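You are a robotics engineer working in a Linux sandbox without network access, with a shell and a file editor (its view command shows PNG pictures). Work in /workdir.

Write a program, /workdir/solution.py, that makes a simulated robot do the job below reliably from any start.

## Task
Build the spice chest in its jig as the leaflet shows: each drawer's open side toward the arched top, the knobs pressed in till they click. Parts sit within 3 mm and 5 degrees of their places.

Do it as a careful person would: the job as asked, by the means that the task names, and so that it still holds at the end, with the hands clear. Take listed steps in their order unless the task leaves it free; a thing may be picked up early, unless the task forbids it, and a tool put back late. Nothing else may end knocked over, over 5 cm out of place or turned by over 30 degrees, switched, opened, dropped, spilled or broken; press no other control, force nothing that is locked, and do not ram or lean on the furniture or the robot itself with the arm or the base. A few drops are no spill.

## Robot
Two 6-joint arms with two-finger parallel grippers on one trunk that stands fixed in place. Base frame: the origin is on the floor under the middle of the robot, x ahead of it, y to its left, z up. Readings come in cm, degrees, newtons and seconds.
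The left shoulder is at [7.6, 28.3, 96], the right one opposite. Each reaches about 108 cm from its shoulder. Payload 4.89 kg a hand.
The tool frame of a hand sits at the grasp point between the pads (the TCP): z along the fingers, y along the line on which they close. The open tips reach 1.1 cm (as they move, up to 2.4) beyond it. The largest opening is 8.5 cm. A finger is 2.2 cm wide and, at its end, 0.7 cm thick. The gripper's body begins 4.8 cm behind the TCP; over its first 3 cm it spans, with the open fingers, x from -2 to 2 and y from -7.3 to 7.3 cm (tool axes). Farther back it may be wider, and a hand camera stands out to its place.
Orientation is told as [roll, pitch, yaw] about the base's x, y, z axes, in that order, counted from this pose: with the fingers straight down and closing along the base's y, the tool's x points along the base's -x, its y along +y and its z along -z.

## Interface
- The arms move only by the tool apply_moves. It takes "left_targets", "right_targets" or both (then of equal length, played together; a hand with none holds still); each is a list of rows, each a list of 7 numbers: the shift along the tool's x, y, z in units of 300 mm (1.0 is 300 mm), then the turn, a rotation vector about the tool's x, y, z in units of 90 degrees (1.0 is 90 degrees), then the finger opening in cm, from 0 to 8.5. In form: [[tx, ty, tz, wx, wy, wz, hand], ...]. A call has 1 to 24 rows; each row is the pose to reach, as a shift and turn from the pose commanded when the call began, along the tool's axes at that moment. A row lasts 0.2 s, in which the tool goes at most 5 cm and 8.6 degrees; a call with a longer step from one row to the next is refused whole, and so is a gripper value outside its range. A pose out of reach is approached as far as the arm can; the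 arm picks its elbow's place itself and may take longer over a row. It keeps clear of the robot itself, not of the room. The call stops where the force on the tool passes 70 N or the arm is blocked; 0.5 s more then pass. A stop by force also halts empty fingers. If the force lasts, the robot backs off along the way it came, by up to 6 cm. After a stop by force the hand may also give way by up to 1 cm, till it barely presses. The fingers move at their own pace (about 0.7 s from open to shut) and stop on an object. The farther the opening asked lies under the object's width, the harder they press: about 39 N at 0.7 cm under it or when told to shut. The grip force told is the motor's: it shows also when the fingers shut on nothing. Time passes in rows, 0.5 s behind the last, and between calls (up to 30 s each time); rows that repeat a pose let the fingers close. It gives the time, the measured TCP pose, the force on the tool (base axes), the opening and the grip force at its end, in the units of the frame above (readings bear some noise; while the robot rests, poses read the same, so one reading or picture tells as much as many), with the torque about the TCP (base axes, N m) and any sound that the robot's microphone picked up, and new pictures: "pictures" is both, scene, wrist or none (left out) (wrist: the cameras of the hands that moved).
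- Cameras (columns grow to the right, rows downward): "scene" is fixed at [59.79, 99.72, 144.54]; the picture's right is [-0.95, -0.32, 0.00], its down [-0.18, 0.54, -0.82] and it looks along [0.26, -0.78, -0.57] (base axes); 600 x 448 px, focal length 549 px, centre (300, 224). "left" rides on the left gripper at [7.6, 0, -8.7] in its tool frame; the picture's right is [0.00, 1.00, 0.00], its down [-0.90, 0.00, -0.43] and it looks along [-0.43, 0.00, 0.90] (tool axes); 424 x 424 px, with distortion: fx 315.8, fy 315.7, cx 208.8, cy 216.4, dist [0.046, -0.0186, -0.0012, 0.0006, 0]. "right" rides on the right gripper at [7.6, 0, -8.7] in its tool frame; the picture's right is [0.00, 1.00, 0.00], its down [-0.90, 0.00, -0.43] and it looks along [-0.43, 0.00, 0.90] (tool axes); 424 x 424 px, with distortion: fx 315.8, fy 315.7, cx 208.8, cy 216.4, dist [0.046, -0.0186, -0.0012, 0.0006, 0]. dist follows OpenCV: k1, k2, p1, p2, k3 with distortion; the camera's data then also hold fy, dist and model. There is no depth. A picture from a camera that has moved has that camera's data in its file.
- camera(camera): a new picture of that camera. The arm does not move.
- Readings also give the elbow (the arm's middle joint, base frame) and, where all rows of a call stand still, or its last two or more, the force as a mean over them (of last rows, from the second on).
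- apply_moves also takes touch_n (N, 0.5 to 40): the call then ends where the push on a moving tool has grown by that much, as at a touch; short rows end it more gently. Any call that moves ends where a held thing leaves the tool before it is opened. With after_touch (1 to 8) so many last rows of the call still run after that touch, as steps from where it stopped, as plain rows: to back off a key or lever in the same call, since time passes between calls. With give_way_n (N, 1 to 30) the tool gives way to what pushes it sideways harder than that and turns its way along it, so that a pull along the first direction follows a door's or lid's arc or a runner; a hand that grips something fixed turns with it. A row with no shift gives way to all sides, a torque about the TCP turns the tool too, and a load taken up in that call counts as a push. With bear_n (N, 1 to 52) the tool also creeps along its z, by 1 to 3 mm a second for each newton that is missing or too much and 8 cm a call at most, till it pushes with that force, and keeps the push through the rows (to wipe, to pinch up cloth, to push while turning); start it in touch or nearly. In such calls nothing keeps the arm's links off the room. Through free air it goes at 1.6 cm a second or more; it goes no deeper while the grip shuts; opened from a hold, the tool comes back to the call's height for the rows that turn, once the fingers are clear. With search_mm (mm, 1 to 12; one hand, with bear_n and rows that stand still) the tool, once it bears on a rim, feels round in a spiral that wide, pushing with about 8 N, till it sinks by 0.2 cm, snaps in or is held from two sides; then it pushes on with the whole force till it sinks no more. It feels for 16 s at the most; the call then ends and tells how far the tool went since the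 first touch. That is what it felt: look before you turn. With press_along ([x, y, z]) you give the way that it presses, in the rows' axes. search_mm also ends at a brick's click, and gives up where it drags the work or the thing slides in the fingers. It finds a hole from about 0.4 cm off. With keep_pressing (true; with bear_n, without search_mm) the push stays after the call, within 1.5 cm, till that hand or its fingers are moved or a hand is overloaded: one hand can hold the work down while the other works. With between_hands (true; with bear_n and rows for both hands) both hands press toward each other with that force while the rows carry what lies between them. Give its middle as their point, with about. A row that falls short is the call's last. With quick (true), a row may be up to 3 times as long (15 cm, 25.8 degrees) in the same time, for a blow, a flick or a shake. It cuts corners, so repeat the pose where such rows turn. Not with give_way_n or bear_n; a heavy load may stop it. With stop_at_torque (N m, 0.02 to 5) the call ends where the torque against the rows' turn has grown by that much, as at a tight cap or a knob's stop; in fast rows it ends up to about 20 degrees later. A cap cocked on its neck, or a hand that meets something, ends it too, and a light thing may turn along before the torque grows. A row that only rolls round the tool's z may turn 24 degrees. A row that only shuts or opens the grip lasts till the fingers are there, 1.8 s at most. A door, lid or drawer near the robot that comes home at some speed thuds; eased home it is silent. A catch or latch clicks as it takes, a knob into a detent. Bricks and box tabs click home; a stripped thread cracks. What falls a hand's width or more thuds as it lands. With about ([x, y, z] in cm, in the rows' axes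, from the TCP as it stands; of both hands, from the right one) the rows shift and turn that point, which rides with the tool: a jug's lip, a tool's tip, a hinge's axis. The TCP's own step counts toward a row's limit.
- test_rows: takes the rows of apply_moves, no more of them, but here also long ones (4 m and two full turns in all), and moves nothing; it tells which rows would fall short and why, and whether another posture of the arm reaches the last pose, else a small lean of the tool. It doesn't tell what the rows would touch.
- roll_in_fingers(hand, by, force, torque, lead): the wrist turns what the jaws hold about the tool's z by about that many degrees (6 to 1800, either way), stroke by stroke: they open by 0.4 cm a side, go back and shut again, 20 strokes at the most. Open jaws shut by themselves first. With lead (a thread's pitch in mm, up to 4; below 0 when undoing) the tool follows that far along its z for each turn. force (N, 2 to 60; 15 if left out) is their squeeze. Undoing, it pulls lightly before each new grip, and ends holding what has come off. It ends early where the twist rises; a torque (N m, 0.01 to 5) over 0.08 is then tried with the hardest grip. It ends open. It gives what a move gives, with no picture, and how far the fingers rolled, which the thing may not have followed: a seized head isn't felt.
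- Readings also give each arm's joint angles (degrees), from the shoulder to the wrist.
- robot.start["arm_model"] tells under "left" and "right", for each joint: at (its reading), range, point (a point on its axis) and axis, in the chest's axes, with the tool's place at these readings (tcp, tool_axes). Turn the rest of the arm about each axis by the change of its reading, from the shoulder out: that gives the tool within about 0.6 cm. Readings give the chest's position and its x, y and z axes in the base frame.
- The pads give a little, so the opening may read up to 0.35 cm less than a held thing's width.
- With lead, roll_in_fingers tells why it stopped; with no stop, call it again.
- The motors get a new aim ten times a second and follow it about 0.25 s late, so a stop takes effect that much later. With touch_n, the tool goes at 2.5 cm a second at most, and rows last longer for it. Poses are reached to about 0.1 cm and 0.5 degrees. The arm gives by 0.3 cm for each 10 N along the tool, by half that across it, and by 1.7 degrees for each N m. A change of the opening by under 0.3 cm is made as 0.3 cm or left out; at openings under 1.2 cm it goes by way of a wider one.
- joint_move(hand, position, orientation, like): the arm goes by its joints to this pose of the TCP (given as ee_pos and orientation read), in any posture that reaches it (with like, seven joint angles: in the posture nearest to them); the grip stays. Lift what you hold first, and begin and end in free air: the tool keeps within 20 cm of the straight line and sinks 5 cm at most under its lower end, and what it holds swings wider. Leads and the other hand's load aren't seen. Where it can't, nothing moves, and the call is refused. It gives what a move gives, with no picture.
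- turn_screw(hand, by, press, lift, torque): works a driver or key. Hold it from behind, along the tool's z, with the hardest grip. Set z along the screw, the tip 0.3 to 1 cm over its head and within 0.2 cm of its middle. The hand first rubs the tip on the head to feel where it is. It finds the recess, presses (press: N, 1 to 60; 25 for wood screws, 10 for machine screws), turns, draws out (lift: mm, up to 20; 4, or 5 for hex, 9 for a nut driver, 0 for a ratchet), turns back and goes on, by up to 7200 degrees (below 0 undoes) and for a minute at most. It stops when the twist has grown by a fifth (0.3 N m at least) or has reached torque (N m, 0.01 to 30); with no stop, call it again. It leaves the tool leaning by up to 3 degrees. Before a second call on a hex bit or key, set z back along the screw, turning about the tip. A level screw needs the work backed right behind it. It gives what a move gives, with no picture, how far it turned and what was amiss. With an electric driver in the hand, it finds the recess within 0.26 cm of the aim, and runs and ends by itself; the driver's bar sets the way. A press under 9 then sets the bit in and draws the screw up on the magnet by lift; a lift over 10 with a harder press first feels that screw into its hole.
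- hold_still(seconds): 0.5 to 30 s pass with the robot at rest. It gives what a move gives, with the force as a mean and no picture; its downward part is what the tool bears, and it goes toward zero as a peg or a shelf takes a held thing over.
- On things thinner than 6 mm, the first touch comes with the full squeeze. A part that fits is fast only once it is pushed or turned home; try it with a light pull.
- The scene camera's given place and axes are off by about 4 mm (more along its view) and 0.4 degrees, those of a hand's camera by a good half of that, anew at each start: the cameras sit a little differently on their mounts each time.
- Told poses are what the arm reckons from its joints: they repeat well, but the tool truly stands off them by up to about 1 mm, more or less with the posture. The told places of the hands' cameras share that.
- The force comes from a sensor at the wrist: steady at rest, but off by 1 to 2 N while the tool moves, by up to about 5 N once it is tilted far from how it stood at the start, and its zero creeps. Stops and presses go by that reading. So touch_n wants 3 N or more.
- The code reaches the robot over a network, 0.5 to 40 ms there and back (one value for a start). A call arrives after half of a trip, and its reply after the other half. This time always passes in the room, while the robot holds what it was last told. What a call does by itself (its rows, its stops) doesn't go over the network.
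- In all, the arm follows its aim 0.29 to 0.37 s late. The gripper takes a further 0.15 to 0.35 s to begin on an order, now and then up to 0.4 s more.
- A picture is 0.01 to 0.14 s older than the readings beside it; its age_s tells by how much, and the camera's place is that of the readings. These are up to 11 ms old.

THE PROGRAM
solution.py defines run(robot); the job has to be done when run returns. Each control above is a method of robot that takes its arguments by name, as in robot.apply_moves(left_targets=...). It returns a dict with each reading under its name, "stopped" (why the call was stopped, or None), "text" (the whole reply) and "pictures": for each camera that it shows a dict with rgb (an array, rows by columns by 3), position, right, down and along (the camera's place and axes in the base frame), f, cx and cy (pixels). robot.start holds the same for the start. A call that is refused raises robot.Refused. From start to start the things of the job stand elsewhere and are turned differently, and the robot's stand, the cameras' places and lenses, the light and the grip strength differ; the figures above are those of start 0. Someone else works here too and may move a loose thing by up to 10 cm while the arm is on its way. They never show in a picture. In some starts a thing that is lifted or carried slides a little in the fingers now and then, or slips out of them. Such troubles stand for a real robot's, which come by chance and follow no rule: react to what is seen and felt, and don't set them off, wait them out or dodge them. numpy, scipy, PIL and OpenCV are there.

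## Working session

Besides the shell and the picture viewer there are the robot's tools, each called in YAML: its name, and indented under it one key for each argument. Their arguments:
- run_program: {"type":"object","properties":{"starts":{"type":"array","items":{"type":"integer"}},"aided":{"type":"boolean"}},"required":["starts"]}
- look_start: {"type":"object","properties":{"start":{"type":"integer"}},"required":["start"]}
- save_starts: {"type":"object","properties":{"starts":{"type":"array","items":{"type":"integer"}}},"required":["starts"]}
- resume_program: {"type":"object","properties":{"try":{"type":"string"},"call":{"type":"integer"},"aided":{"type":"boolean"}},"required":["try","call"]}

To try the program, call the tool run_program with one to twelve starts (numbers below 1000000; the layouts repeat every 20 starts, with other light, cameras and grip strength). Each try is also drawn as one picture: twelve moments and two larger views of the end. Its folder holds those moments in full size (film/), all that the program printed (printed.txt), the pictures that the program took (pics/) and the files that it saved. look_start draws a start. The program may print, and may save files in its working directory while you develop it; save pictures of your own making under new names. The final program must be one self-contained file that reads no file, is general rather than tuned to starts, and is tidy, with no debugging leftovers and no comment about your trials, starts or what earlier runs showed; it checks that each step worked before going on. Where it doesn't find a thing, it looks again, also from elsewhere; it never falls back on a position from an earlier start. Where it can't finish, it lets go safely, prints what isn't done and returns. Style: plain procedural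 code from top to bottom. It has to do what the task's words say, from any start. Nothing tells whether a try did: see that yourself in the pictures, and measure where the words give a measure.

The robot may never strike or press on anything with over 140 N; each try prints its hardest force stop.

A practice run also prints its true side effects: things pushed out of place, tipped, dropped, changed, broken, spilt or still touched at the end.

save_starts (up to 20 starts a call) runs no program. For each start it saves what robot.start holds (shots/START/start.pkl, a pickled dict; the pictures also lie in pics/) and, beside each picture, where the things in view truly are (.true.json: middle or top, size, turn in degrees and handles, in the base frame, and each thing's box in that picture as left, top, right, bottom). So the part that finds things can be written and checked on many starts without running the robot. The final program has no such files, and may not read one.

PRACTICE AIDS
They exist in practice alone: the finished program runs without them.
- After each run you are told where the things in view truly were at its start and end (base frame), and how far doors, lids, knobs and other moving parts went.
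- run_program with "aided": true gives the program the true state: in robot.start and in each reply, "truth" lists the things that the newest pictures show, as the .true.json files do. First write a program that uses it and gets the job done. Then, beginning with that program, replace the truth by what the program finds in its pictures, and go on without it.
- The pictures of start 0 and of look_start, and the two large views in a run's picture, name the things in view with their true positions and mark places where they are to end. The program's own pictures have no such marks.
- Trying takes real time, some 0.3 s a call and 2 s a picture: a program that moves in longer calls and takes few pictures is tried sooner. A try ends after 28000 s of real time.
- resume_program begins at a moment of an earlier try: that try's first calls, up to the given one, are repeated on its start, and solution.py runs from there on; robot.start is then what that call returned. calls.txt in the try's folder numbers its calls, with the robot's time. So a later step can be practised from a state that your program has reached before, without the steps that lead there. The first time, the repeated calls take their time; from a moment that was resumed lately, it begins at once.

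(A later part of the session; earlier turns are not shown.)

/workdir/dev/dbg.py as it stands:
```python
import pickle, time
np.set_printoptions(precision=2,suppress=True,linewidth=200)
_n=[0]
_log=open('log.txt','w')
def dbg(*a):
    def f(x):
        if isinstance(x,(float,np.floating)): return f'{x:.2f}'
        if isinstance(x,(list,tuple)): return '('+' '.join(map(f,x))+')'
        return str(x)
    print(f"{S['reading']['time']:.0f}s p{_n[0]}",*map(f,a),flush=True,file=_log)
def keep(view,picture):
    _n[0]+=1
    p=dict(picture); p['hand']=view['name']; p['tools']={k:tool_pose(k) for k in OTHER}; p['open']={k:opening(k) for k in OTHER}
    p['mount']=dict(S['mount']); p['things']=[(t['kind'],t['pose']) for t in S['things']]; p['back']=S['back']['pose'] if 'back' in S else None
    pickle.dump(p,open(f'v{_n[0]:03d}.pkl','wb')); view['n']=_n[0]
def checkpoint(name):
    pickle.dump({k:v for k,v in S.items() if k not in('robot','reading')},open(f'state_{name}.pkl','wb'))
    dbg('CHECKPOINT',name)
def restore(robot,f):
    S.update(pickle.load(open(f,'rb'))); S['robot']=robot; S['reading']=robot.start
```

```bash
cd /workdir/dev; ls -la; wc -l p*.py dbg.py; cat mk.sh; cat p1_core.py
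```

```text
total 188
drwxr-xr-x 3 agent agent  4096 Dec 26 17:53 .
drwxr-xr-x 8 agent agent  4096 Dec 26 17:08 ..
-rw-r--r-- 1 agent agent  1631 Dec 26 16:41 base0.py
-rw-r--r-- 1 agent agent   558 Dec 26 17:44 data.py
-rw-r--r-- 1 agent agent  1019 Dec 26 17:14 dbg.py
-rw-r--r-- 1 agent agent  1118 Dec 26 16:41 ex1.py
-rw-r--r-- 1 agent agent  1522 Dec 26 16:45 ex2.py
-rw-r--r-- 1 agent agent  1327 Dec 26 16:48 ex3.py
-rw-r--r-- 1 agent agent  1022 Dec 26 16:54 ex4.py
-rw-r--r-- 1 agent agent   185 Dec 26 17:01 ex5.py
-rw-r--r-- 1 agent agent   176 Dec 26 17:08 ex6.py
-rw-r--r-- 1 agent agent  1026 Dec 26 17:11 ex7.py
-rw-r--r-- 1 agent agent   726 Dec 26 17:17 ex8.py
-rw-r--r-- 1 agent agent   728 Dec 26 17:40 ex9.py
-rw-r--r-- 1 agent agent   482 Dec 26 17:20 jy.pkl
-rw-r--r-- 1 agent agent  1156 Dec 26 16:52 m1.py
-rw-r--r-- 1 agent agent  1401 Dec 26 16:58 m2.py
-rw-r--r-- 1 agent agent   149 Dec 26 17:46 mk.sh
-rw-r--r-- 1 agent agent   622 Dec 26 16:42 mont.py
-rw-r--r-- 1 agent agent  6733 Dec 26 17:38 off.py
drwxr-xr-x 2 agent agent  4096 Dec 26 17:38 old
-rw-r--r-- 1 agent agent   639 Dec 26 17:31 over.py
-rw-r--r-- 1 agent agent  7975 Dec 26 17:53 p1_core.py
-rw-r--r-- 1 agent agent  2420 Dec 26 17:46 p2_vision.py
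-rw-r--r-- 1 agent agent 11582 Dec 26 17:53 p3_fit.py
-rw-r--r-- 1 agent agent  7148 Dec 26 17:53 p4_parts.py
-rw-r--r-- 1 agent agent  7879 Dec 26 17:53 p5_plan.py
-rw-r--r-- 1 agent agent  9859 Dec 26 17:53 p6_survey.py
-rw-r--r-- 1 agent agent  9206 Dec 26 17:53 p6b_loose.py
-rw-r--r-- 1 agent agent  5816 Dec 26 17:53 p7_holds.py
-rw-r--r-- 1 agent agent 15957 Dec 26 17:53 p8_steps.py
-rw-r--r-- 1 agent agent   412 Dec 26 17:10 show.py
-rw-r--r-- 1 agent agent  1462 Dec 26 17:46 sim.py
  217 p1_core.py
   55 p2_vision.py
  204 p3_fit.py
  111 p4_parts.py
  168 p5_plan.py
  189 p6_survey.py
  174 p6b_loose.py
  108 p7_holds.py
  274 p8_steps.py
   20 dbg.py
 1520 total
cd /workdir/dev; cat p[0-9]*_*.py dbg.py $1 > ../solution.py; python3 -m pyflakes ../solution.py 2>/dev/null || python3 -m py_compile ../solution.py
import itertools

import cv2
import numpy as np
from scipy.linalg import block_diag
from scipy.optimize import linear_sum_assignment
from scipy.spatial.transform import Rotation

# Units are cm, degrees and newtons. A pose is a 4 x 4 matrix in the base frame.

# ---------------------------------------------------------------- poses

X, Y, Z = np.eye(3)
DOWN = np.diag([-1.0, 1.0, -1.0, 1.0])
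S = {}


class Trouble(Exception):
    """A step that cannot be carried out as things stand."""


def unit(v):
    return np.asarray(v, float) / np.linalg.norm(v)


def shift(x=0.0, y=0.0, z=0.0):
    pose = np.eye(4)
    pose[:3, 3] = x, y, z
    return pose


def turn(axis, degrees=1.0):
    pose = np.eye(4)
    pose[:3, :3] = Rotation.from_rotvec(np.asarray(axis, float) * degrees, degrees=True).as_matrix()
    return pose


def inverse(pose):
    back = np.eye(4)
    back[:3, :3] = pose[:3, :3].T
    back[:3, 3] = -pose[:3, :3].T @ pose[:3, 3]
    return back


def carry(pose, points):
    return np.asarray(points, float) @ pose[:3, :3].T + pose[:3, 3]


def rotvec(pose):
    return Rotation.from_matrix(pose[:3, :3]).as_rotvec(degrees=True)


def twist(step):
    return shift(*step[:3]) @ turn(np.degrees(step[3:]))


def untwist(pose):
    return np.r_[pose[:3, 3], np.radians(rotvec(pose))]


def heading(pose):
    return np.degrees(np.arctan2(pose[1, 0], pose[0, 0]))


def wrap(degrees):
    return (degrees + 180.0) % 360.0 - 180.0


def apart(a, b):
    """Distance and angle between two poses."""
    return np.linalg.norm(a[:3, 3] - b[:3, 3]), np.linalg.norm(rotvec(inverse(a) @ b))


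def lifted(pose, height):
    return shift(z=height) @ pose


# ---------------------------------------------------------------- arm kinematics

UPPER_ARM, FOREARM, WRIST_SIDE, WRIST_OUT, TOOL_LENGTH = 42.5, 39.2, 13.4, 10.0, 24.2
INWARD = {"left": -1.0, "right": 1.0}
OTHER = {"left": "right", "right": "left"}


def joints_of(hand, tool, least_bend=12.0):
    """Joint angles (swing, shoulder, elbow, pitch, side lean, spin) for a tool pose, or None."""
    along = tool[:3, 2]
    wrist = tool[:3, 3] - TOOL_LENGTH * along - S["shoulder"][hand]
    far = np.hypot(wrist[0], wrist[1])
    if far < 25.0:
        return None
    swing = np.arctan2(wrist[1], wrist[0]) - np.arcsin(INWARD[hand] * WRIST_SIDE / far)
    out = np.array([np.cos(swing), np.sin(swing), 0.0])
    side = np.array([-out[1], out[0], 0.0])
    pitch = np.arctan2(along @ out, -along[2])
    lean = np.arcsin(np.clip(along @ side, -1, 1))
    axis = np.cos(pitch) * out + np.sin(pitch) * Z
    a, b = wrist @ out - WRIST_OUT * np.cos(pitch), wrist[2] - WRIST_OUT * np.sin(pitch)
    cosine = (a * a + b * b - UPPER_ARM ** 2 - FOREARM ** 2) / (2 * UPPER_ARM * FOREARM)
    if not -0.85 < cosine < np.cos(np.radians(least_bend)):
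        return None
    elbow = np.arccos(cosine)
    shoulder = np.arctan2(a, b) - np.arctan2(FOREARM * np.sin(elbow), UPPER_ARM + FOREARM * cosine)
    spin = np.arctan2(-(tool[:3, 1] @ axis), -(tool[:3, 0] @ axis))
    joints = np.degrees([swing, shoulder, elbow, pitch, lean, spin])
    return joints if abs(joints[4]) < 68.0 and abs(joints[5]) < 172.0 else None


def arm_points(hand, joints):
    """The tool pose and the arm's joint centres for these joint angles."""
    swing, shoulder, elbow, pitch, lean, spin = np.radians(joints)
    out = np.array([np.cos(swing), np.sin(swing), 0.0])
    side = np.array([-out[1], out[0], 0.0])
    knee = S["shoulder"][hand] + UPPER_ARM * (np.sin(shoulder) * out + np.cos(shoulder) * Z)
    end = knee + FOREARM * (np.sin(shoulder + elbow) * out + np.cos(shoulder + elbow) * Z)
    axis = np.cos(pitch) * out + np.sin(pitch) * Z
    first = end + INWARD[hand] * WRIST_SIDE * side
    wrist = first + WRIST_OUT * axis
    along = np.cos(lean) * (np.sin(pitch) * out - np.cos(pitch) * Z) + np.sin(lean) * side
    across = np.cross(axis, along)
    tool = np.eye(4)
    tool[:3, 0] = -np.cos(spin) * axis - np.sin(spin) * across
    tool[:3, 1] = np.cos(spin) * across - np.sin(spin) * axis
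    tool[:3, 2] = along
    tool[:3, 3] = wrist + TOOL_LENGTH * along
    return tool, (knee, end, first, wrist)


# ---------------------------------------------------------------- moving

def begin(robot):
    S.update(robot=robot, reading=robot.start, command={}, grip={}, shoulder={}, fixtures={}, things=[], placed={},
             held={hand: None for hand in OTHER}, mount={hand: np.eye(4) for hand in OTHER},
             bench={hand: (0, np.full(3, 170.0)) for hand in OTHER})
    for hand in OTHER:
        S["shoulder"][hand] = np.add(robot.start["chest position"], robot.start["arm_model"][hand]["point"][0])
        S["command"][hand] = tool_pose(hand)
        S["grip"][hand] = min(8.5, robot.start[hand + "_grip_width"])


def tool_pose(hand):
    pose = shift(*S["reading"][hand + "_ee_pos"])
    pose[:3, :3] = Rotation.from_euler("xyz", S["reading"][hand + "_orientation"], degrees=True).as_matrix()
    return pose @ DOWN


def opening(hand):
    return S["reading"][hand + "_grip_width"]


def force(hand):
    return np.array(S["reading"].get(hand + "_mean force") or S["reading"][hand + "_wrist_force"], float)


def torque(hand):
    return np.array(S["reading"][hand + "_wrist_torque"], float)


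def play(hand, poses, **options):
    """Runs the tool through the poses, one to a row. Returns why it was stopped, or None."""
    for first in range(0, len(poses), 24):
        part = poses[first:first + 24]
        steps = [inverse(S["command"][hand]) @ pose for pose in part]
        rows = [[*(step[:3, 3] / 30.0), *(rotvec(step) / 90.0), S["grip"][hand]] for step in steps]
        S["reading"] = S["robot"].apply_moves(**{hand + "_targets": np.array(rows).tolist()}, **options)
        if S["held"][hand] is not None:
            S["held"][hand]["pose"] = tool_pose(hand) @ inverse(S["held"][hand]["grasp"])
        if S["reading"]["stopped"] or "bear_n" in options or "give_way_n" in options:
            S["command"][hand] = tool_pose(hand)
            return S["reading"]["stopped"]
        S["command"][hand] = part[-1]
    return None


def line(start, goal, step=3.0):
    """Poses along the straight way between two poses."""
    distance, angle = apart(start, goal)
    count = max(1, int(np.ceil(max(distance / step, angle / 7.0))))
    spin = rotvec(inverse(start) @ goal)
    poses = []
    for part in np.arange(1, count + 1) / count:
        pose = start @ turn(spin, part)
        pose[:3, 3] = start[:3, 3] + part * (goal[:3, 3] - start[:3, 3])
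        poses.append(pose)
    return poses


def sweep(hand, start, goal, step=4.0):
    """Poses along the way on which all joints turn evenly, eased at both ends; None if out of reach."""
    first, last = joints_of(hand, start, 0.0), joints_of(hand, goal, 0.0)
    if first is None or last is None:
        return None
    parts = np.linspace(0, 1, 13)
    probes = [arm_points(hand, first + part * (last - first))[0] for part in parts]
    need = max(max(d / step, a / 7.5) for d, a in map(apart, probes, probes[1:])) * 12
    speeds = np.array([0.35, 0.7] + [1.0] * max(0, int(np.ceil(need - 2.1))) + [0.7, 0.35])
    parts = np.cumsum(speeds) / speeds.sum()
    return [arm_points(hand, first + part * (last - first))[0] for part in parts[:-1]] + [goal]


def settle(hand, poses, **options):
    """Plays a way and lets the arm come to rest. The reckoned command is drawn a little toward the reading."""
    stopped = play(hand, poses + poses[-1:] * 2, **options)
    if not stopped and max(np.divide(apart(tool_pose(hand), poses[-1]), (0.25, 0.7))) > 1:
        stopped = play(hand, poses[-1:] * 4)
    off = untwist(inverse(S["command"][hand]) @ tool_pose(hand))
    if np.linalg.norm(off[:3]) < 0.5:
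        S["command"][hand] = S["command"][hand] @ twist(0.25 * off)
    return stopped


def set_grip(hand, width):
    S["grip"][hand] = float(np.clip(width, 0.0, 8.5))
    play(hand, [S["command"][hand]] * 3)
    return opening(hand)
```

```bash
cd /workdir/dev; cat p2_vision.py p3_fit.py
```

```text
# ---------------------------------------------------------------- cameras

def make_view(name, picture):
    """A picture with its lens and its camera's told pose (x right, y down, z along the view)."""
    told = shift(*picture["position"])
    told[:3, :3] = Rotation.from_matrix(np.array([picture[k] for k in ("right", "down", "along")]).T).as_matrix()
    return {"name": name, "rgb": np.asarray(picture["rgb"], np.float32), "told": told, "nudge": np.eye(4),
            "lens": np.array([[picture["f"], 0, picture["cx"] - 0.5],
                              [0, picture.get("fy", picture["f"]), picture["cy"] - 0.5], [0, 0, 1.0]]),
            "dist": np.array(picture.get("dist", np.zeros(5)), float), "blockers": [], "slopes": {}}


def camera_pose(view):
    return view["told"] @ view["nudge"] @ S["mount"][view["name"]]


def to_pixels(view, local):
    """Pixel places of points that are given in the camera's own axes."""
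    depth = np.maximum(local[..., 2], 1e-3)
    x, y = np.clip(local[..., 0] / depth, -1.6, 1.6), np.clip(local[..., 1] / depth, -1.6, 1.6)
    k1, k2, p1, p2, k3 = view["dist"]
    r2 = x * x + y * y
    bend = 1 + r2 * (k1 + r2 * (k2 + r2 * k3))
    u = x * bend + 2 * p1 * x * y + p2 * (r2 + 2 * x * x)
    v = y * bend + p1 * (r2 + 2 * y * y) + 2 * p2 * x * y
    lens = view["lens"]
    return np.stack([lens[0, 0] * u + lens[0, 2], lens[1, 1] * v + lens[1, 2]], -1)


def project(view, points):
    return to_pixels(view, carry(inverse(camera_pose(view)), points))


def rays(view, pixels):
    flat = cv2.undistortPoints(np.asarray(pixels, float).reshape(-1, 1, 2), view["lens"], view["dist"]).reshape(-1, 2)
    return np.c_[flat, np.ones(len(flat))] @ camera_pose(view)[:3, :3].T


def on_level(view, pixels, height):
    """Where the pixels' rays meet a level plane."""
    origin, ways = camera_pose(view)[:3, 3], rays(view, pixels)
    return origin + ways * ((height - origin[2]) / np.minimum(ways[:, 2], -1e-3))[:, None]


def sample(image, pixels):
    pixels = np.asarray(pixels, np.float32)
    x = np.clip(pixels[..., 0], 0, image.shape[1] - 1.001)
    y = np.clip(pixels[..., 1], 0, image.shape[0] - 1.001)
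    i, j = y.astype(int), x.astype(int)
    a, b = y - i, x - j
    if image.ndim == 3:
        a, b = a[..., None], b[..., None]
    return (image[i, j] * (1 - b) + image[i, j + 1] * b) * (1 - a) + (image[i + 1, j] * (1 - b) + image[i + 1, j + 1] * b) * a


# ---------------------------------------------------------------- fitting shapes to pictures

# Colour weights (red, green, blue) under which one side of an edge is the brighter.
BRIGHT, DARK, EITHER, UNUSED = (0.5, 0.3, 0.2), (0.0, -0.6, -0.4), (0.0,) * 3, (np.nan,) * 3
REDDER, DEEPER, CREAMER = (1.0, -0.7, -0.1), (0.5, -1.0, 0.0), (1.0, 0.0, -0.7)


def box(low, high, pose=np.eye(4)):
    """A box as (pose of its middle, half sizes)."""
    low, high = np.minimum(low, high).astype(float), np.maximum(low, high).astype(float)
    return pose @ shift(*(low + high) / 2), (high - low) / 2


def tip_reach(width):
    """How far the finger tips stand beyond the TCP at this opening."""
    return np.sqrt(5.715 ** 2 - (width / 2 - 0.6) ** 2) - 3.3


def hand_boxes(tool, width):
    tip = tip_reach(width)
    boxes = [box((-2.0, -7.3, -7.8), (2.0, 7.3, -4.8), tool), box((-4.2, -4.2, -28.0), (4.2, 4.2, -7.8), tool)]
    for side in (1, -1):
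        boxes.append(box((-1.15, side * width / 2, tip - 4.0), (1.15, side * (width / 2 + 0.8), tip), tool))
        boxes.append(box((-1.5, side * (width / 2 + 0.5), -4.8), (1.5, side * (width / 2 + 2.6), tip - 2.2), tool))
    return boxes


def hidden(origin, points, boxes, margin):
    """Which points are screened from the origin by one of the boxes."""
    screened = np.zeros(len(points), bool)
    for first in range(0, len(boxes), 16):
        poses, halves = (np.array(column) for column in zip(*boxes[first:first + 16]))
        start = (origin - poses[:, None, :3, 3]) @ poses[:, :3, :3]
        way = (points - origin) @ poses[:, :3, :3] + 1e-9
        a, b = (-halves[:, None] - margin - start) / way, (halves[:, None] + margin - start) / way
        enter, leave = np.minimum(a, b).max(2), np.maximum(a, b).min(2)
        screened |= ((enter < leave) & (enter < 1) & (leave > 0)).any(0)
    return screened


def edge(start, end, face, beside, crease, outline, gap=0.3):
    """Points along an edge between two faces, which are given by their normals.

    Each row holds the point, the edge's direction, both normals and two sets of colour weights: under the
    first the first face is brighter than the second, under the other the body is brighter than what is behind it.
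    """
    way = np.subtract(end, start, dtype=float)
    length = np.linalg.norm(way)
    inset = min(0.15, length * 0.35)
    return np.array([[*(start + way * at / length), *(way / length), *face, *beside, *crease, *outline]
                     for at in np.linspace(inset, length - inset, max(2, int(length / gap) + 1))])


def rim(corners, face, crease, outline, gap=0.3):
    """The edges of a face with square corners to its neighbours; they run counterclockwise round its material."""
    corners = np.asarray(corners, float)
    return np.vstack([edge(a, b, face, np.cross(unit(b - a), face), crease, outline, gap)
                      for a, b in zip(corners, np.roll(corners, -1, 0))])


def oblong(x0, x1, y0, y1, z):
    return [(x0, y0, z), (x1, y0, z), (x1, y1, z), (x0, y1, z)]


def boxes_of(bodies):
    return [(body["pose"] @ pose, half) for body in bodies for pose, half in body["boxes"]]


def outline_of(view, body, screens):
    """The body's edge points that show: their numbers, pixels, directions across the edge and colour weights."""
    pose, edges = body["pose"], body["edges"]
    camera = camera_pose(view)
    points = carry(pose, edges[:, :3])
    along, face, beside = (edges[:, k:k + 3] @ pose[:3, :3].T for k in (3, 6, 9))
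    sight = camera[:3, 3] - points
    sight /= np.linalg.norm(sight, axis=1)[:, None]
    first, second = (sight * face).sum(1), (sight * beside).sum(1)
    crease = np.minimum(first, second) > 0.1
    colours = np.where(crease[:, None], edges[:, 12:15], edges[:, 15:18])
    pixels = project(view, points)
    size = np.array(view["rgb"].shape[1::-1])
    index = np.flatnonzero(~np.isnan(colours[:, 0]) & (crease | (first * second < 0)) & (-sight @ camera[:3, 2] > 0.5)
                           & (np.abs((sight * along).sum(1)) < 0.97) & np.all((pixels > 4) & (pixels < size - 5), 1))
    behind = 5.0 * sight[index] * (body["kind"] == "knob")
    if not len(index):
        return index, np.zeros((0, 2)), np.zeros((0, 2)), np.zeros((0, 3))
    index = index[~hidden(camera[:3, 3], points[index] - behind, boxes_of([body]), -0.04)]
    index = index[~hidden(camera[:3, 3], points[index], view["blockers"] + screens, 0.08)]
    inward = np.where(crease[:, None], -beside + face * (face * beside).sum(1)[:, None], -face - beside)[index]
    points, pixels = points[index], pixels[index]
    tangent = project(view, points + 0.02 * along[index]) - pixels
    across = tangent[:, ::-1] * (1, -1) / np.linalg.norm(tangent, axis=1)[:, None]
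    across *= np.sign(((project(view, points + 0.02 * inward) - pixels) * across).sum(1))[:, None]
    return index, pixels, across, colours[index]


def contrast(slope, colours):
    """The strength of colour steps under each point's weights; without weights, any step counts."""
    return np.where(colours.any(-1), (slope * colours).sum(-1), np.linalg.norm(slope, axis=-1) * 0.6)


def find_edges(view, body, screens, reach):
    """Looks across each visible edge point for its edge in the picture."""
    index, pixels, across, colours = outline_of(view, body, screens)
    offsets = np.arange(-reach - 2.5, reach + 2.51, 0.5)
    spots = pixels[:, None] + offsets[None, :, None] * across[:, None]
    profile = sum(sample(view["rgb"], spots + side * across[:, None, ::-1] * (1, -1)) for side in (-1.2, 0, 1.2)) / 3
    strength = contrast((profile[:, 3:-1] - profile[:, 1:-3]) * 0.6 + (profile[:, 4:] - profile[:, :-4]) * 0.3, colours[:, None])
    offsets = offsets[2:-2]
    peak = (strength[:, 1:-1] >= strength[:, :-2]) & (strength[:, 1:-1] > strength[:, 2:])
    best = 1 + np.argmax(peak * np.sqrt(np.maximum(strength[:, 1:-1], 0)) / (1 + (offsets[1:-1] / reach) ** 2), 1)
    rows = np.arange(len(best))
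    low, top, high = (strength[rows, best + k] for k in (-1, 0, 1))
    at = offsets[best] + 0.25 * np.clip((high - low) / np.maximum(2 * top - low - high, 1e-6), -1, 1)
    weight = peak[rows, best - 1] * np.clip((top - 4.0) / 12.0, 0, 1)
    return index, pixels + at[:, None] * across, across, weight


def slopes(view, point, grain):
    """The picture's change of colour along its rows and columns, blurred by about that many cm at the point."""
    blur = np.clip(np.round(1.4 * grain * view["lens"][0, 0] / np.linalg.norm(point - view["told"][:3, 3])) / 2, 0.5, 6.0)
    if blur not in view["slopes"]:
        soft = cv2.GaussianBlur(view["rgb"], (0, 0), blur)
        view["slopes"][blur] = [cv2.Sobel(soft, -1, *order, scale=0.3 * np.hypot(blur, 1.0)) for order in ((1, 0), (0, 1))]
    return view["slopes"][blur]


def search(views, body, others, poses, spans, grain):
    """Puts the body where most of its edges lie on edges of the pictures, and returns each pose's best score.

    Each of the poses is tried on a grid of that grain, which reaches out both ways along each of the spans.
    """
    steps = [np.outer(np.arange(-count, count + 1) * grain, unit(span)) for span in spans for count in [round(np.linalg.norm(span) / grain)]]
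    shifts = np.array([sum(parts) for parts in itertools.product(*steps)])
    screens, scores = boxes_of(others), np.zeros((len(poses), len(shifts)))
    for view in views:
        images = slopes(view, poses[0][:3, 3], grain)
        for pose, row in zip(poses, scores):
            index, _, across, colours = outline_of(view, dict(body, pose=pose), screens)
            if len(index):
                spots = project(view, carry(pose, body["edges"][index, :3]) + shifts[:, None]).astype(np.float32)
                slope = sum(cv2.remap(image, spots, None, cv2.INTER_LINEAR) * across[:, k, None] for k, image in enumerate(images))
                strength = np.maximum(contrast(slope, colours), 0)
                row += (strength / (strength + 15.0) - 0.25).sum(1)
    best, where = np.unravel_index(np.argmax(scores), scores.shape)
    body["pose"] = shift(*shifts[where]) @ poses[best]
    return scores.max(1)


def spread(x, y, z, roll, pitch, yaw, axes=np.eye(4)):
    """Weights that let a pose stray by about so much along and about the given axes."""
    both = np.kron(np.eye(2), axes[:3, :3])
    return both @ np.diag(np.array([x, y, z, *np.radians([roll, pitch, yaw])]) ** -2.0) @ both.T


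def share(hits):
    return hits[:, 0].sum() / max(hits[:, 1].sum(), 1)


def fit(views, bodies, reaches, others=(), loose=0.3, mounts=()):
    """Moves the bodies, and a little the cameras, till the bodies' outlines lie on the pictures' edges.

    A body's "spread" says how far it may stray, in its own axes, from where it was at first. Each body
    gets a "score": the share of its visible outline that has found an edge close by. Its "hits" count,
    for each outline point, the pictures in which it found one and those in which it showed.
    """
    blocks = [(body, "pose", body["pose"], body["spread"]) for body in bodies]
    blocks += [(view, "nudge", np.eye(4), spread(0.1, 0.1, 0.1, 0.15, 0.15, 0.15) / loose ** 2) for view in views]
    blocks += [(S["mount"], name, np.eye(4), spread(0.25, 0.25, 0.3, 0.3, 0.3, 0.3)) for name in mounts]
    for reach in reaches:
        screens = [boxes_of([other for other in (*bodies, *others) if other is not body]) for body in bodies]
        found = [(v, b, find_edges(view, body, screens[b], reach)) for v, view in enumerate(views) for b, body in enumerate(bodies)]
        for _ in range(3):
            matrix = block_diag(*[block[3] for block in blocks])
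            pull = -matrix @ np.concatenate([untwist(inverse(first) @ owner[key]) for owner, key, first, _ in blocks])
            for body in bodies:
                body["hits"] = np.zeros((len(body["edges"]), 2))
            for v, b, (index, targets, across, weight) in found:
                if not len(index):
                    continue
                view, body = views[v], bodies[b]
                relative = inverse(camera_pose(view)) @ body["pose"]
                own = body["edges"][index, :3]
                local = carry(relative, own)
                pixels = to_pixels(view, local)
                miss = ((targets - pixels) * across).sum(1)
                gradient = np.stack([((to_pixels(view, local + 1e-3 * e) - pixels) * across).sum(1) * 1e3 for e in np.eye(3)], 1)
                turned = gradient @ relative[:3, :3]
                by_camera = -np.c_[gradient, np.cross(local, gradient)]
                parts = [(b, np.c_[turned, np.cross(own, turned)]), (len(bodies) + v, by_camera)]
                if view["name"] in mounts:
                    parts.append((len(bodies) + len(views) + mounts.index(view["name"]), by_camera))
                columns = np.concatenate([np.arange(6) + 6 * k for k, _ in parts])
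                jacobian = np.hstack([part for _, part in parts])
                trust = 2.0 * weight / (1 + (miss / max(0.35, 0.3 * reach)) ** 2) ** 2 / max(1.0, reach / 2) ** 2
                matrix[np.ix_(columns, columns)] += jacobian.T @ (jacobian * trust[:, None])
                pull[columns] += jacobian.T @ (miss * trust)
                body["hits"][index] += np.c_[(np.abs(miss) < 0.8) & (weight > 0.1), np.ones(len(index))]
            for (owner, key, _, _), step in zip(blocks, np.linalg.solve(matrix, pull).reshape(-1, 6)):
                owner[key] = owner[key] @ twist(step)
    for body in bodies:
        body["score"], body["seen"] = share(body["hits"]), body["hits"][:, 1].sum()
```

```bash
cd /workdir/dev; cat p4_parts.py p5_plan.py
```

```text
# ---------------------------------------------------------------- the kit's shapes

# A board's origin is the middle of its top edge: x along it, z up, its slots toward +y.
# For each kind: half length, half thickness, height.
BOARDS = {"side": (7.075, 0.485, 7.9), "end": (11.12, 0.5, 7.2), "shelf": (11.12, 0.4, 7.2), "divider": (5.55, 0.4, 7.2)}
RACK_ORDER = ("divider", "side", "divider", "side", "end", "shelf", "end")
RACK_PITCH, RACK_FLOOR, RACK = 3.9, 0.8, box((-14.2, -5.2, 0), (14.2, 5.2, 2.3))
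JIG = {"plate": ((-10.6, -16.0, -2.4), (12.5, 16.0, -1.5)), "back": ((-7.9, -12.95, -1.5), (7.9, 12.95, 0)),
       "arch": ((7.9, -8.0, -1.5), (12.1, 8.0, 0)), "near fence": ((-9.4, -7.9, -1.5), (-7.9, 7.9, -0.7)),
       "side fences": ((-5.0, -14.5, -1.5), (5.0, 14.5, -0.7)), "far fences": ((7.9, -13.7, -1.5), (9.4, 13.7, -0.7))}
SIDE_Y, END_X, DIVIDER_Y, CHEST_HEIGHT, BACK_TOP = 11.65, 5.8, 3.85, 7.2, 2.33
TENON, NOTCH, BEVEL = 0.48, 0.435, 0.1
# A drawer's origin is the middle of its front, which faces up; its open side is toward +y.
DRAWER, WALL, PLATE, HOLE = (3.4, 2.4, 7.2), 0.35, 1.2, 0.4
BLOCK = (4.15, 7.0, 2.1)
# A knob's origin is the middle of its head, with the peg toward -z. Its outline as (z, radius):
KNOB = np.array([(-2.5, 0.25), (-2.38, 0.37), (-1.6, 0.37), (-1.599, 0.62), (-1.2, 0.5), (-0.7, 0.5),
                 (-0.4, 1.0), (0.4, 1.0), (0.7, 0.58)])
STANDING = spread(0.5, 0.5, 0.05, 0.2, 0.2, 4.0)
SEATED = spread(0.06, 0.06, 0.02, 0.3, 0.1, 0.4)


def circle(x, y, z, radius, corners=14):
    """A hole's outline."""
    angles = -np.arange(corners) * 2 * np.pi / corners
    return np.c_[x + radius * np.cos(angles), y + radius * np.sin(angles), np.full(corners, z)]


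def prism(corners, height, against, gap=0.25):
    """The edges of an upright prism whose top, at z = 0, has these corners (x, y) counterclockwise."""
    top = np.c_[corners, np.zeros(len(corners))]
    ways = np.roll(top, -1, 0) - top
    walls = [np.cross(unit(way), Z) for way in ways]
    edges = [rim(top, Z, BRIGHT, against, gap)]
    for k, corner in enumerate(top):
        if np.cross(walls[k - 1], walls[k])[2] > 0.5:
            edges.append(edge(corner, corner - height * Z, walls[k - 1], walls[k], EITHER, against, 0.35))
    return np.vstack(edges)


def back_board(pose):
    """The arched back; its origin is the middle of its upper face, with x toward the arch."""
    outline = rim(oblong(-7.9, 7.9, -12.95, 12.95, 0), Z, UNUSED, DEEPER)
    edges = [outline[(outline[:, 0] < 7.89) | (np.abs(outline[:, 1]) > 8.6)]]
    for y in (SIDE_Y, -SIDE_Y):
        edges.append(rim(oblong(-7.14, 7.14, y - 0.54, y + 0.54, 0)[::-1], Z, BRIGHT, BRIGHT, 0.25))
    return {"kind": "back", "pose": pose, "edges": np.vstack(edges), "spread": STANDING,
            "boxes": [box((-7.9, -12.95, -1.5), (7.9, 12.95, -0.15))]}


def board(kind, pose, against=REDDER):
    length, half, height = BOARDS[kind]
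    slots = {"side": [(END_X, 0.39, 0.475, 0.5), (0, 0.29, 0.375, 0.5), (-END_X, 0.39, 0.475, 0.5)],
             "end": [(DIVIDER_Y, NOTCH, NOTCH, 0.3), (-DIVIDER_Y, NOTCH, NOTCH, 0.3)]}.get(kind, [])
    reach = length + TENON * (kind in ("end", "shelf"))
    tail = [(length, -half), (length, half)]
    if reach > length:
        tail[1:1] = [(length, 0.15 - half), (reach, 0.07 - half), (reach, half - 0.07), (length, half - 0.15)]
    corners = list(tail)
    for x, mouth, root, depth in slots:
        corners += [(x + mouth, half), (x + root, half - depth), (x - root, half - depth), (x - mouth, half)]
    edges = [prism(corners + [(-x, -y) for x, y in tail], height - BEVEL, against)]
    notches = {"shelf": [(DIVIDER_Y, 0.0), (-DIVIDER_Y, 0.0)], "divider": [(0.0, -height)]}.get(kind, [])
    for side in (1, -1):
        edges.append(edge((-length, side * half, BEVEL - height), (length, side * half, BEVEL - height), side * Y, -Z, UNUSED, against, 0.35))
    for x, z in notches:
        edges = [rows[(np.abs(rows[:, 0] - x) > NOTCH) | (np.abs(rows[:, 2] - z) > 0.2)] for rows in edges]
        for end in (1, -1):
            at = x + end * NOTCH
            edges += [edge((at, side * half, z), (at, side * half, -height / 2), side * Y, -end * X, EITHER, EITHER, 0.35) for side in (1, -1)]
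            edges += [edge((at, -half, 0), (at, half, 0), Z, -end * X, BRIGHT, EITHER, 0.2)] * (z == 0)
    gaps = [(x, mouth) for x, mouth, _, _ in slots] + [(x, NOTCH) for x, z in notches if z == 0]
    cuts = sorted([-length, length] + [x + side * mouth for x, mouth in gaps for side in (1, -1)])
    boxes = [box((x0, -half, -height), (x1, half, 0)) for x0, x1 in zip(cuts[::2], cuts[1::2])]
    boxes += [box((-length, -half, -height), (length, half - slots[0][3], 0) if slots else (length, half, -height / 2))]
    boxes += [box((end * length, 0.13 - half, -height), (end * reach, half - 0.13, 0)) for end in (1, -1) if reach > length]
    return {"kind": kind, "pose": pose, "edges": np.vstack(edges), "boxes": boxes, "spread": STANDING,
            "hull": box((-reach, -half, -height), (reach, half, 0))}


def drawer(pose, against=CREAMER):
    x, y, height = DRAWER
    edges = [prism([(-x, -y), (x, -y), (x, y), (-x, y)], height, against), rim(circle(0, 0, 0, HOLE), Z, BRIGHT, BRIGHT),
             rim(oblong(-x, x, -y, y, BEVEL - height)[::-1], -Z, EITHER, against, 0.35),
             rim([(a, y, b) for a, b, _ in oblong(WALL - x, x - WALL, WALL - height, -PLATE, 0)], Y, BRIGHT, BRIGHT)]
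    hull = box((-x, -y, -height), (x, y, 0))
    return {"kind": "drawer", "pose": pose, "edges": np.vstack(edges), "boxes": [hull], "hull": hull, "spread": STANDING}


def knob(pose, against=DARK):
    """The turned knob as 24 flat facets all round; only its outline against the background is used."""
    slopes = [unit((z1 - z0, 0, r0 - r1)) for (z0, r0), (z1, r1) in zip(KNOB, KNOB[1:])]
    left, right = turn(Z, -7.5), turn(Z, 7.5)
    rows = [edge((r0, 0, z0), (r1, 0, z1), carry(left, normal), carry(right, normal), UNUSED, against, 0.15)
            for (z0, r0), (z1, r1), normal in zip(KNOB, KNOB[1:], slopes) if z1 - z0 > 0.2]
    rows += [edge((r, -0.13 * r, z), (r, 0.13 * r, z), below, above, UNUSED, against)[:1]
             for (z, r), below, above in zip(KNOB, [-Z] + slopes, slopes + [Z]) if np.cross(above, below)[1] > 0.1]
    rows = np.vstack(rows)
    edges = [np.c_[carry(turn(Z, yaw), rows[:, :12].reshape(-1, 3)).reshape(-1, 12), rows[:, 12:]] for yaw in range(0, 360, 15)]
    boxes = [box((-0.92 * r, -0.38 * r, z0), (0.92 * r, 0.38 * r, z1), turn(Z, yaw))
             for r, z0, z1 in ((1.0, -0.4, 0.4), (0.5, -1.6, 0.7), (0.37, -2.38, -1.6)) for yaw in (0, 45, 90, 135)]
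    return {"kind": "knob", "pose": pose, "edges": np.vstack(edges), "boxes": boxes, "spread": STANDING,
            "hull": box((-0.9, -0.9, -2.5), (0.9, 0.9, 0.7))}


def block(pose, against=CREAMER):
    """The empty knob holder that lies among the parts."""
    x, y, height = BLOCK
    hull = box((-x, -y, -height), (x, y, 0))
    return {"kind": "block", "pose": pose, "edges": prism([(-x, -y), (x, -y), (x, y), (-x, y)], height, against),
            "boxes": [hull], "hull": hull, "spread": STANDING}
# ---------------------------------------------------------------- keeping clear

def hand_balls(width):
    """Balls (x, y, z, radius) that wrap the gripper, in its own axes."""
    tip, pad = tip_reach(width), width / 2
    finger = [(x, pad + 0.35, tip - 0.35, 0.35) for x in (-0.7, 0, 0.7)] + [(x, pad + 0.35, tip, 0) for x in (-1.1, 1.1)]
    finger += [(x, pad + 0.65, tip - back, 0.65) for x in (-0.5, 0.5) for back in (1.2, 2.0, 2.8, 3.6)]
    finger += [(x, pad + 1.6, tip - 5.2, 1.5) for x in (-0.6, 0.6)]
    finger += [(0, (pad + 2.3) * (1 - part) + 6.0 * part, (tip - 5.2) * (1 - part) - 8.0 * part, 1.7) for part in (0.3, 0.65, 1)]
    balls = finger + [(x, -y, z, r) for x, y, z, r in finger] + [(0, y, -7.0, 2.4) for y in (-2.5, 0, 2.5)]
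    balls += [(x, y, -11.4, 2.0) for x, y, _ in circle(0, 0, 0, 2.3, 6)]
    balls += [(8.2, 0, -10.0, 2.4), (5.5, 0, -11.5, 1.3), (-4.4, 0, -9.6, 2.3), (-4.4, 0, -11.5, 2.3)]
    return np.array(balls + [(0, 0, z, 4.6) for z in (-14.5, -18.0, -21.0, -24.2, -27.0)])


def arm_balls(hand, tool, width, least_bend=0.0):
    joints = joints_of(hand, tool, least_bend)
    if joints is None:
        return None
    knee, end, first, wrist = arm_points(hand, joints)[1]
    links = [knee + (end - knee) * part for part in np.linspace(0, 1, 9)]
    links += [end + (first - end) * part for part in (-0.15, 0.35, 0.7)]
    links += [first + (wrist - first) * part for part in (-0.3, 0.1, 0.5)]
    balls = hand_balls(width)
    return np.vstack([np.c_[carry(tool, balls[:, :3]), balls[:, 3]], np.c_[links, np.full(len(links), 5.2)]])


def hull_of(thing, margin=0.0):
    return thing["pose"] @ thing["hull"][0], thing["hull"][1] + margin


def obstacles(hand, skip=(), booked=()):
    """What this arm has to keep clear of: boxes, and the other arm as it stands and in the booked poses."""
    skip = [*skip, S["held"][hand]]
    boxes = [b for name, b in S["fixtures"].items() if not any(name == s for s in skip if isinstance(s, str))]
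    boxes += [hull_of(thing, 0.0 if thing["kind"] in BOARDS or "place" in thing else 0.2)
              for thing in S["things"] if not any(thing is s for s in skip)]
    other = [arm_balls(OTHER[hand], pose, S["grip"][OTHER[hand]]) for pose in (S["command"][OTHER[hand]], *booked)]
    other = np.vstack([balls for balls in other if balls is not None] + [[0, 0, -100, 0]])
    return np.array([inverse(pose) for pose, _ in boxes]), np.array([half for _, half in boxes]), other


def box_gaps(points, backs, halves):
    """The distance of each point from the nearest box, negative inside it."""
    over = np.abs(points @ backs[:, :3, :3].transpose(0, 2, 1) + backs[:, None, :3, 3]) - halves[:, None]
    return (np.linalg.norm(np.maximum(over, 0), axis=2) + np.minimum(over.max(2), 0)).min(0)


def clearance(hand, tool, width, room, load=None, least_bend=0.0, ignore_other=False):
    """The arm's least distance from anything in this pose; far below zero where it is out of reach."""
    balls = arm_balls(hand, tool, width, least_bend)
    if balls is None:
        return -99.0
    if load is not None:
        balls = np.vstack([balls, np.c_[carry(tool, load), np.full(len(load), 0.8)]])
    backs, halves, other = room
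    least = (box_gaps(balls[:, :3], backs, halves) - balls[:, 3]).min()
    if not ignore_other:
        gaps = np.linalg.norm(balls[:, None, :3] - other[:, :3], axis=2) - balls[:, 3:] - other[:, 3]
        least = min(least, gaps.min() - 2.5)
    return least


def load_points(hand):
    """Points over what the hand holds, in the tool's axes, also as it would hang after sliding a little."""
    part = S["held"][hand]
    if part is None:
        return None
    middle, half = part["hull"]
    grid = itertools.product(*[np.linspace(-h, h, max(2, int(h * 1.2) + 1)) for h in half])
    grid = np.array(list(grid))
    return carry(inverse(part["grasp"]) @ middle, np.vstack([grid, grid - 2.0 * part["pose"][2, :3]]))


def drawn_back(hand, pose, height):
    """The pose raised by that much, and brought in toward the shoulder as far as the reach demands."""
    inward = unit((S["shoulder"][hand] - pose[:3, 3]) * (1, 1, 0))
    for back in np.arange(0, 12.0, 0.2):
        raised = shift(*(inward * back + height * Z)) @ pose
        if joints_of(hand, raised, 10.0) is not None:
            return raised
    return pose


def way_to(hand, goal):
    start, room, load, width = S["command"][hand], obstacles(hand), load_points(hand), S["grip"][hand]
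    need = min(0.5, *(clearance(hand, pose, width, room, load) - 0.05 for pose in (start, goal)))
    if clearance(hand, goal, width, room, load) < -0.3:
        return None
    top = max(start[2, 3], goal[2, 3])
    routes = [[]]
    for height in (0, 3, 7, 12, 18, 25):
        ups = [drawn_back(hand, pose, top + height - pose[2, 3]) for pose in (start, goal)]
        routes += [ups[:1], ups[1:], ups]
    routes += [[drawn_back(hand, start, height), rest_pose(hand, 62.0, 35.0), drawn_back(hand, goal, height)] for height in (6, 14)]
    for route in routes:
        stops = [start] + [pose for pose in route if min(apart(pose, start)[0], apart(pose, goal)[0]) > 0.5] + [goal]
        legs = [sweep(hand, a, b) for a, b in zip(stops, stops[1:])]
        if all(leg is not None for leg in legs):
            poses = sum(legs, [])
            if all(clearance(hand, pose, width, room, load) >= need for pose in poses):
                return poses
    return None


def rest_pose(hand, x=52.0, y=50.0):
    return shift(x, -INWARD[hand] * y, 104.0) @ DOWN


def travel(hand, goal):
    """Brings the hand to the pose through free air; the other arm gives way if it has to."""
    way = way_to(hand, goal)
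    if way is None and S["held"][OTHER[hand]] is None:
        retreat = way_to(OTHER[hand], rest_pose(OTHER[hand]))
        if retreat is not None:
            settle(OTHER[hand], retreat)
            way = way_to(hand, goal)
    if way is None:
        raise Trouble(f"the {hand} arm has no free way")
    stopped = settle(hand, way)
    if stopped or apart(tool_pose(hand), goal)[0] > 1.0:
        raise Trouble(f"the {hand} arm stopped on its way: {stopped}")


# ---------------------------------------------------------------- looking

LENS = shift(7.55, 0.0, -8.73) @ turn(Y, -25.47) @ turn(Z, 90.0)


def look(name):
    picture = S["robot"].camera(camera=name)["pictures"][name]
    view = make_view(name, picture)
    for hand in OTHER:
        view["blockers"] += hand_boxes(tool_pose(hand), opening(hand))
    keep(view, picture)  #DBG
    return view


def eye_pose(target, distance, yaw, tilt, roll=0.0):
    """The tool pose whose camera looks at the target, leaning from straight down by tilt toward yaw."""
    stance = turn(Z, yaw) @ turn(X, roll) @ turn(Y, 25.47 - tilt) @ DOWN
    camera = stance @ LENS
    return shift(*(np.asarray(target) - camera[:3, 2] * distance - camera[:3, 3])) @ stance


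def look_at(hand, target, distance, yaws, tilts, rolls=(0,), booked=(), screens=()):
    """A picture of the target from the first of these viewpoints that the arm can take, or None."""
    room = obstacles(hand, booked=booked)
    for further, roll, tilt, yaw in itertools.product((0, 4, 9), rolls, tilts, yaws):
        tool = eye_pose(target, distance + further, yaw, tilt, roll)
        if (clearance(hand, tool, 8.5, room, None, 20.0, not booked) > 1.0
                and not hidden((tool @ LENS)[:3, 3], np.array([target]), list(screens), 0.1)[0]):
            try:
                if S["grip"][hand] < 8.5:
                    set_grip(hand, 8.5)
                travel(hand, tool)
            except Trouble:
                continue
            return look(hand)
    return None


def bearing(hand, point):
    """The direction from the shoulder to a point."""
    way = np.asarray(point)[:2] - S["shoulder"][hand][:2]
    return np.degrees(np.arctan2(way[1], way[0]))
```

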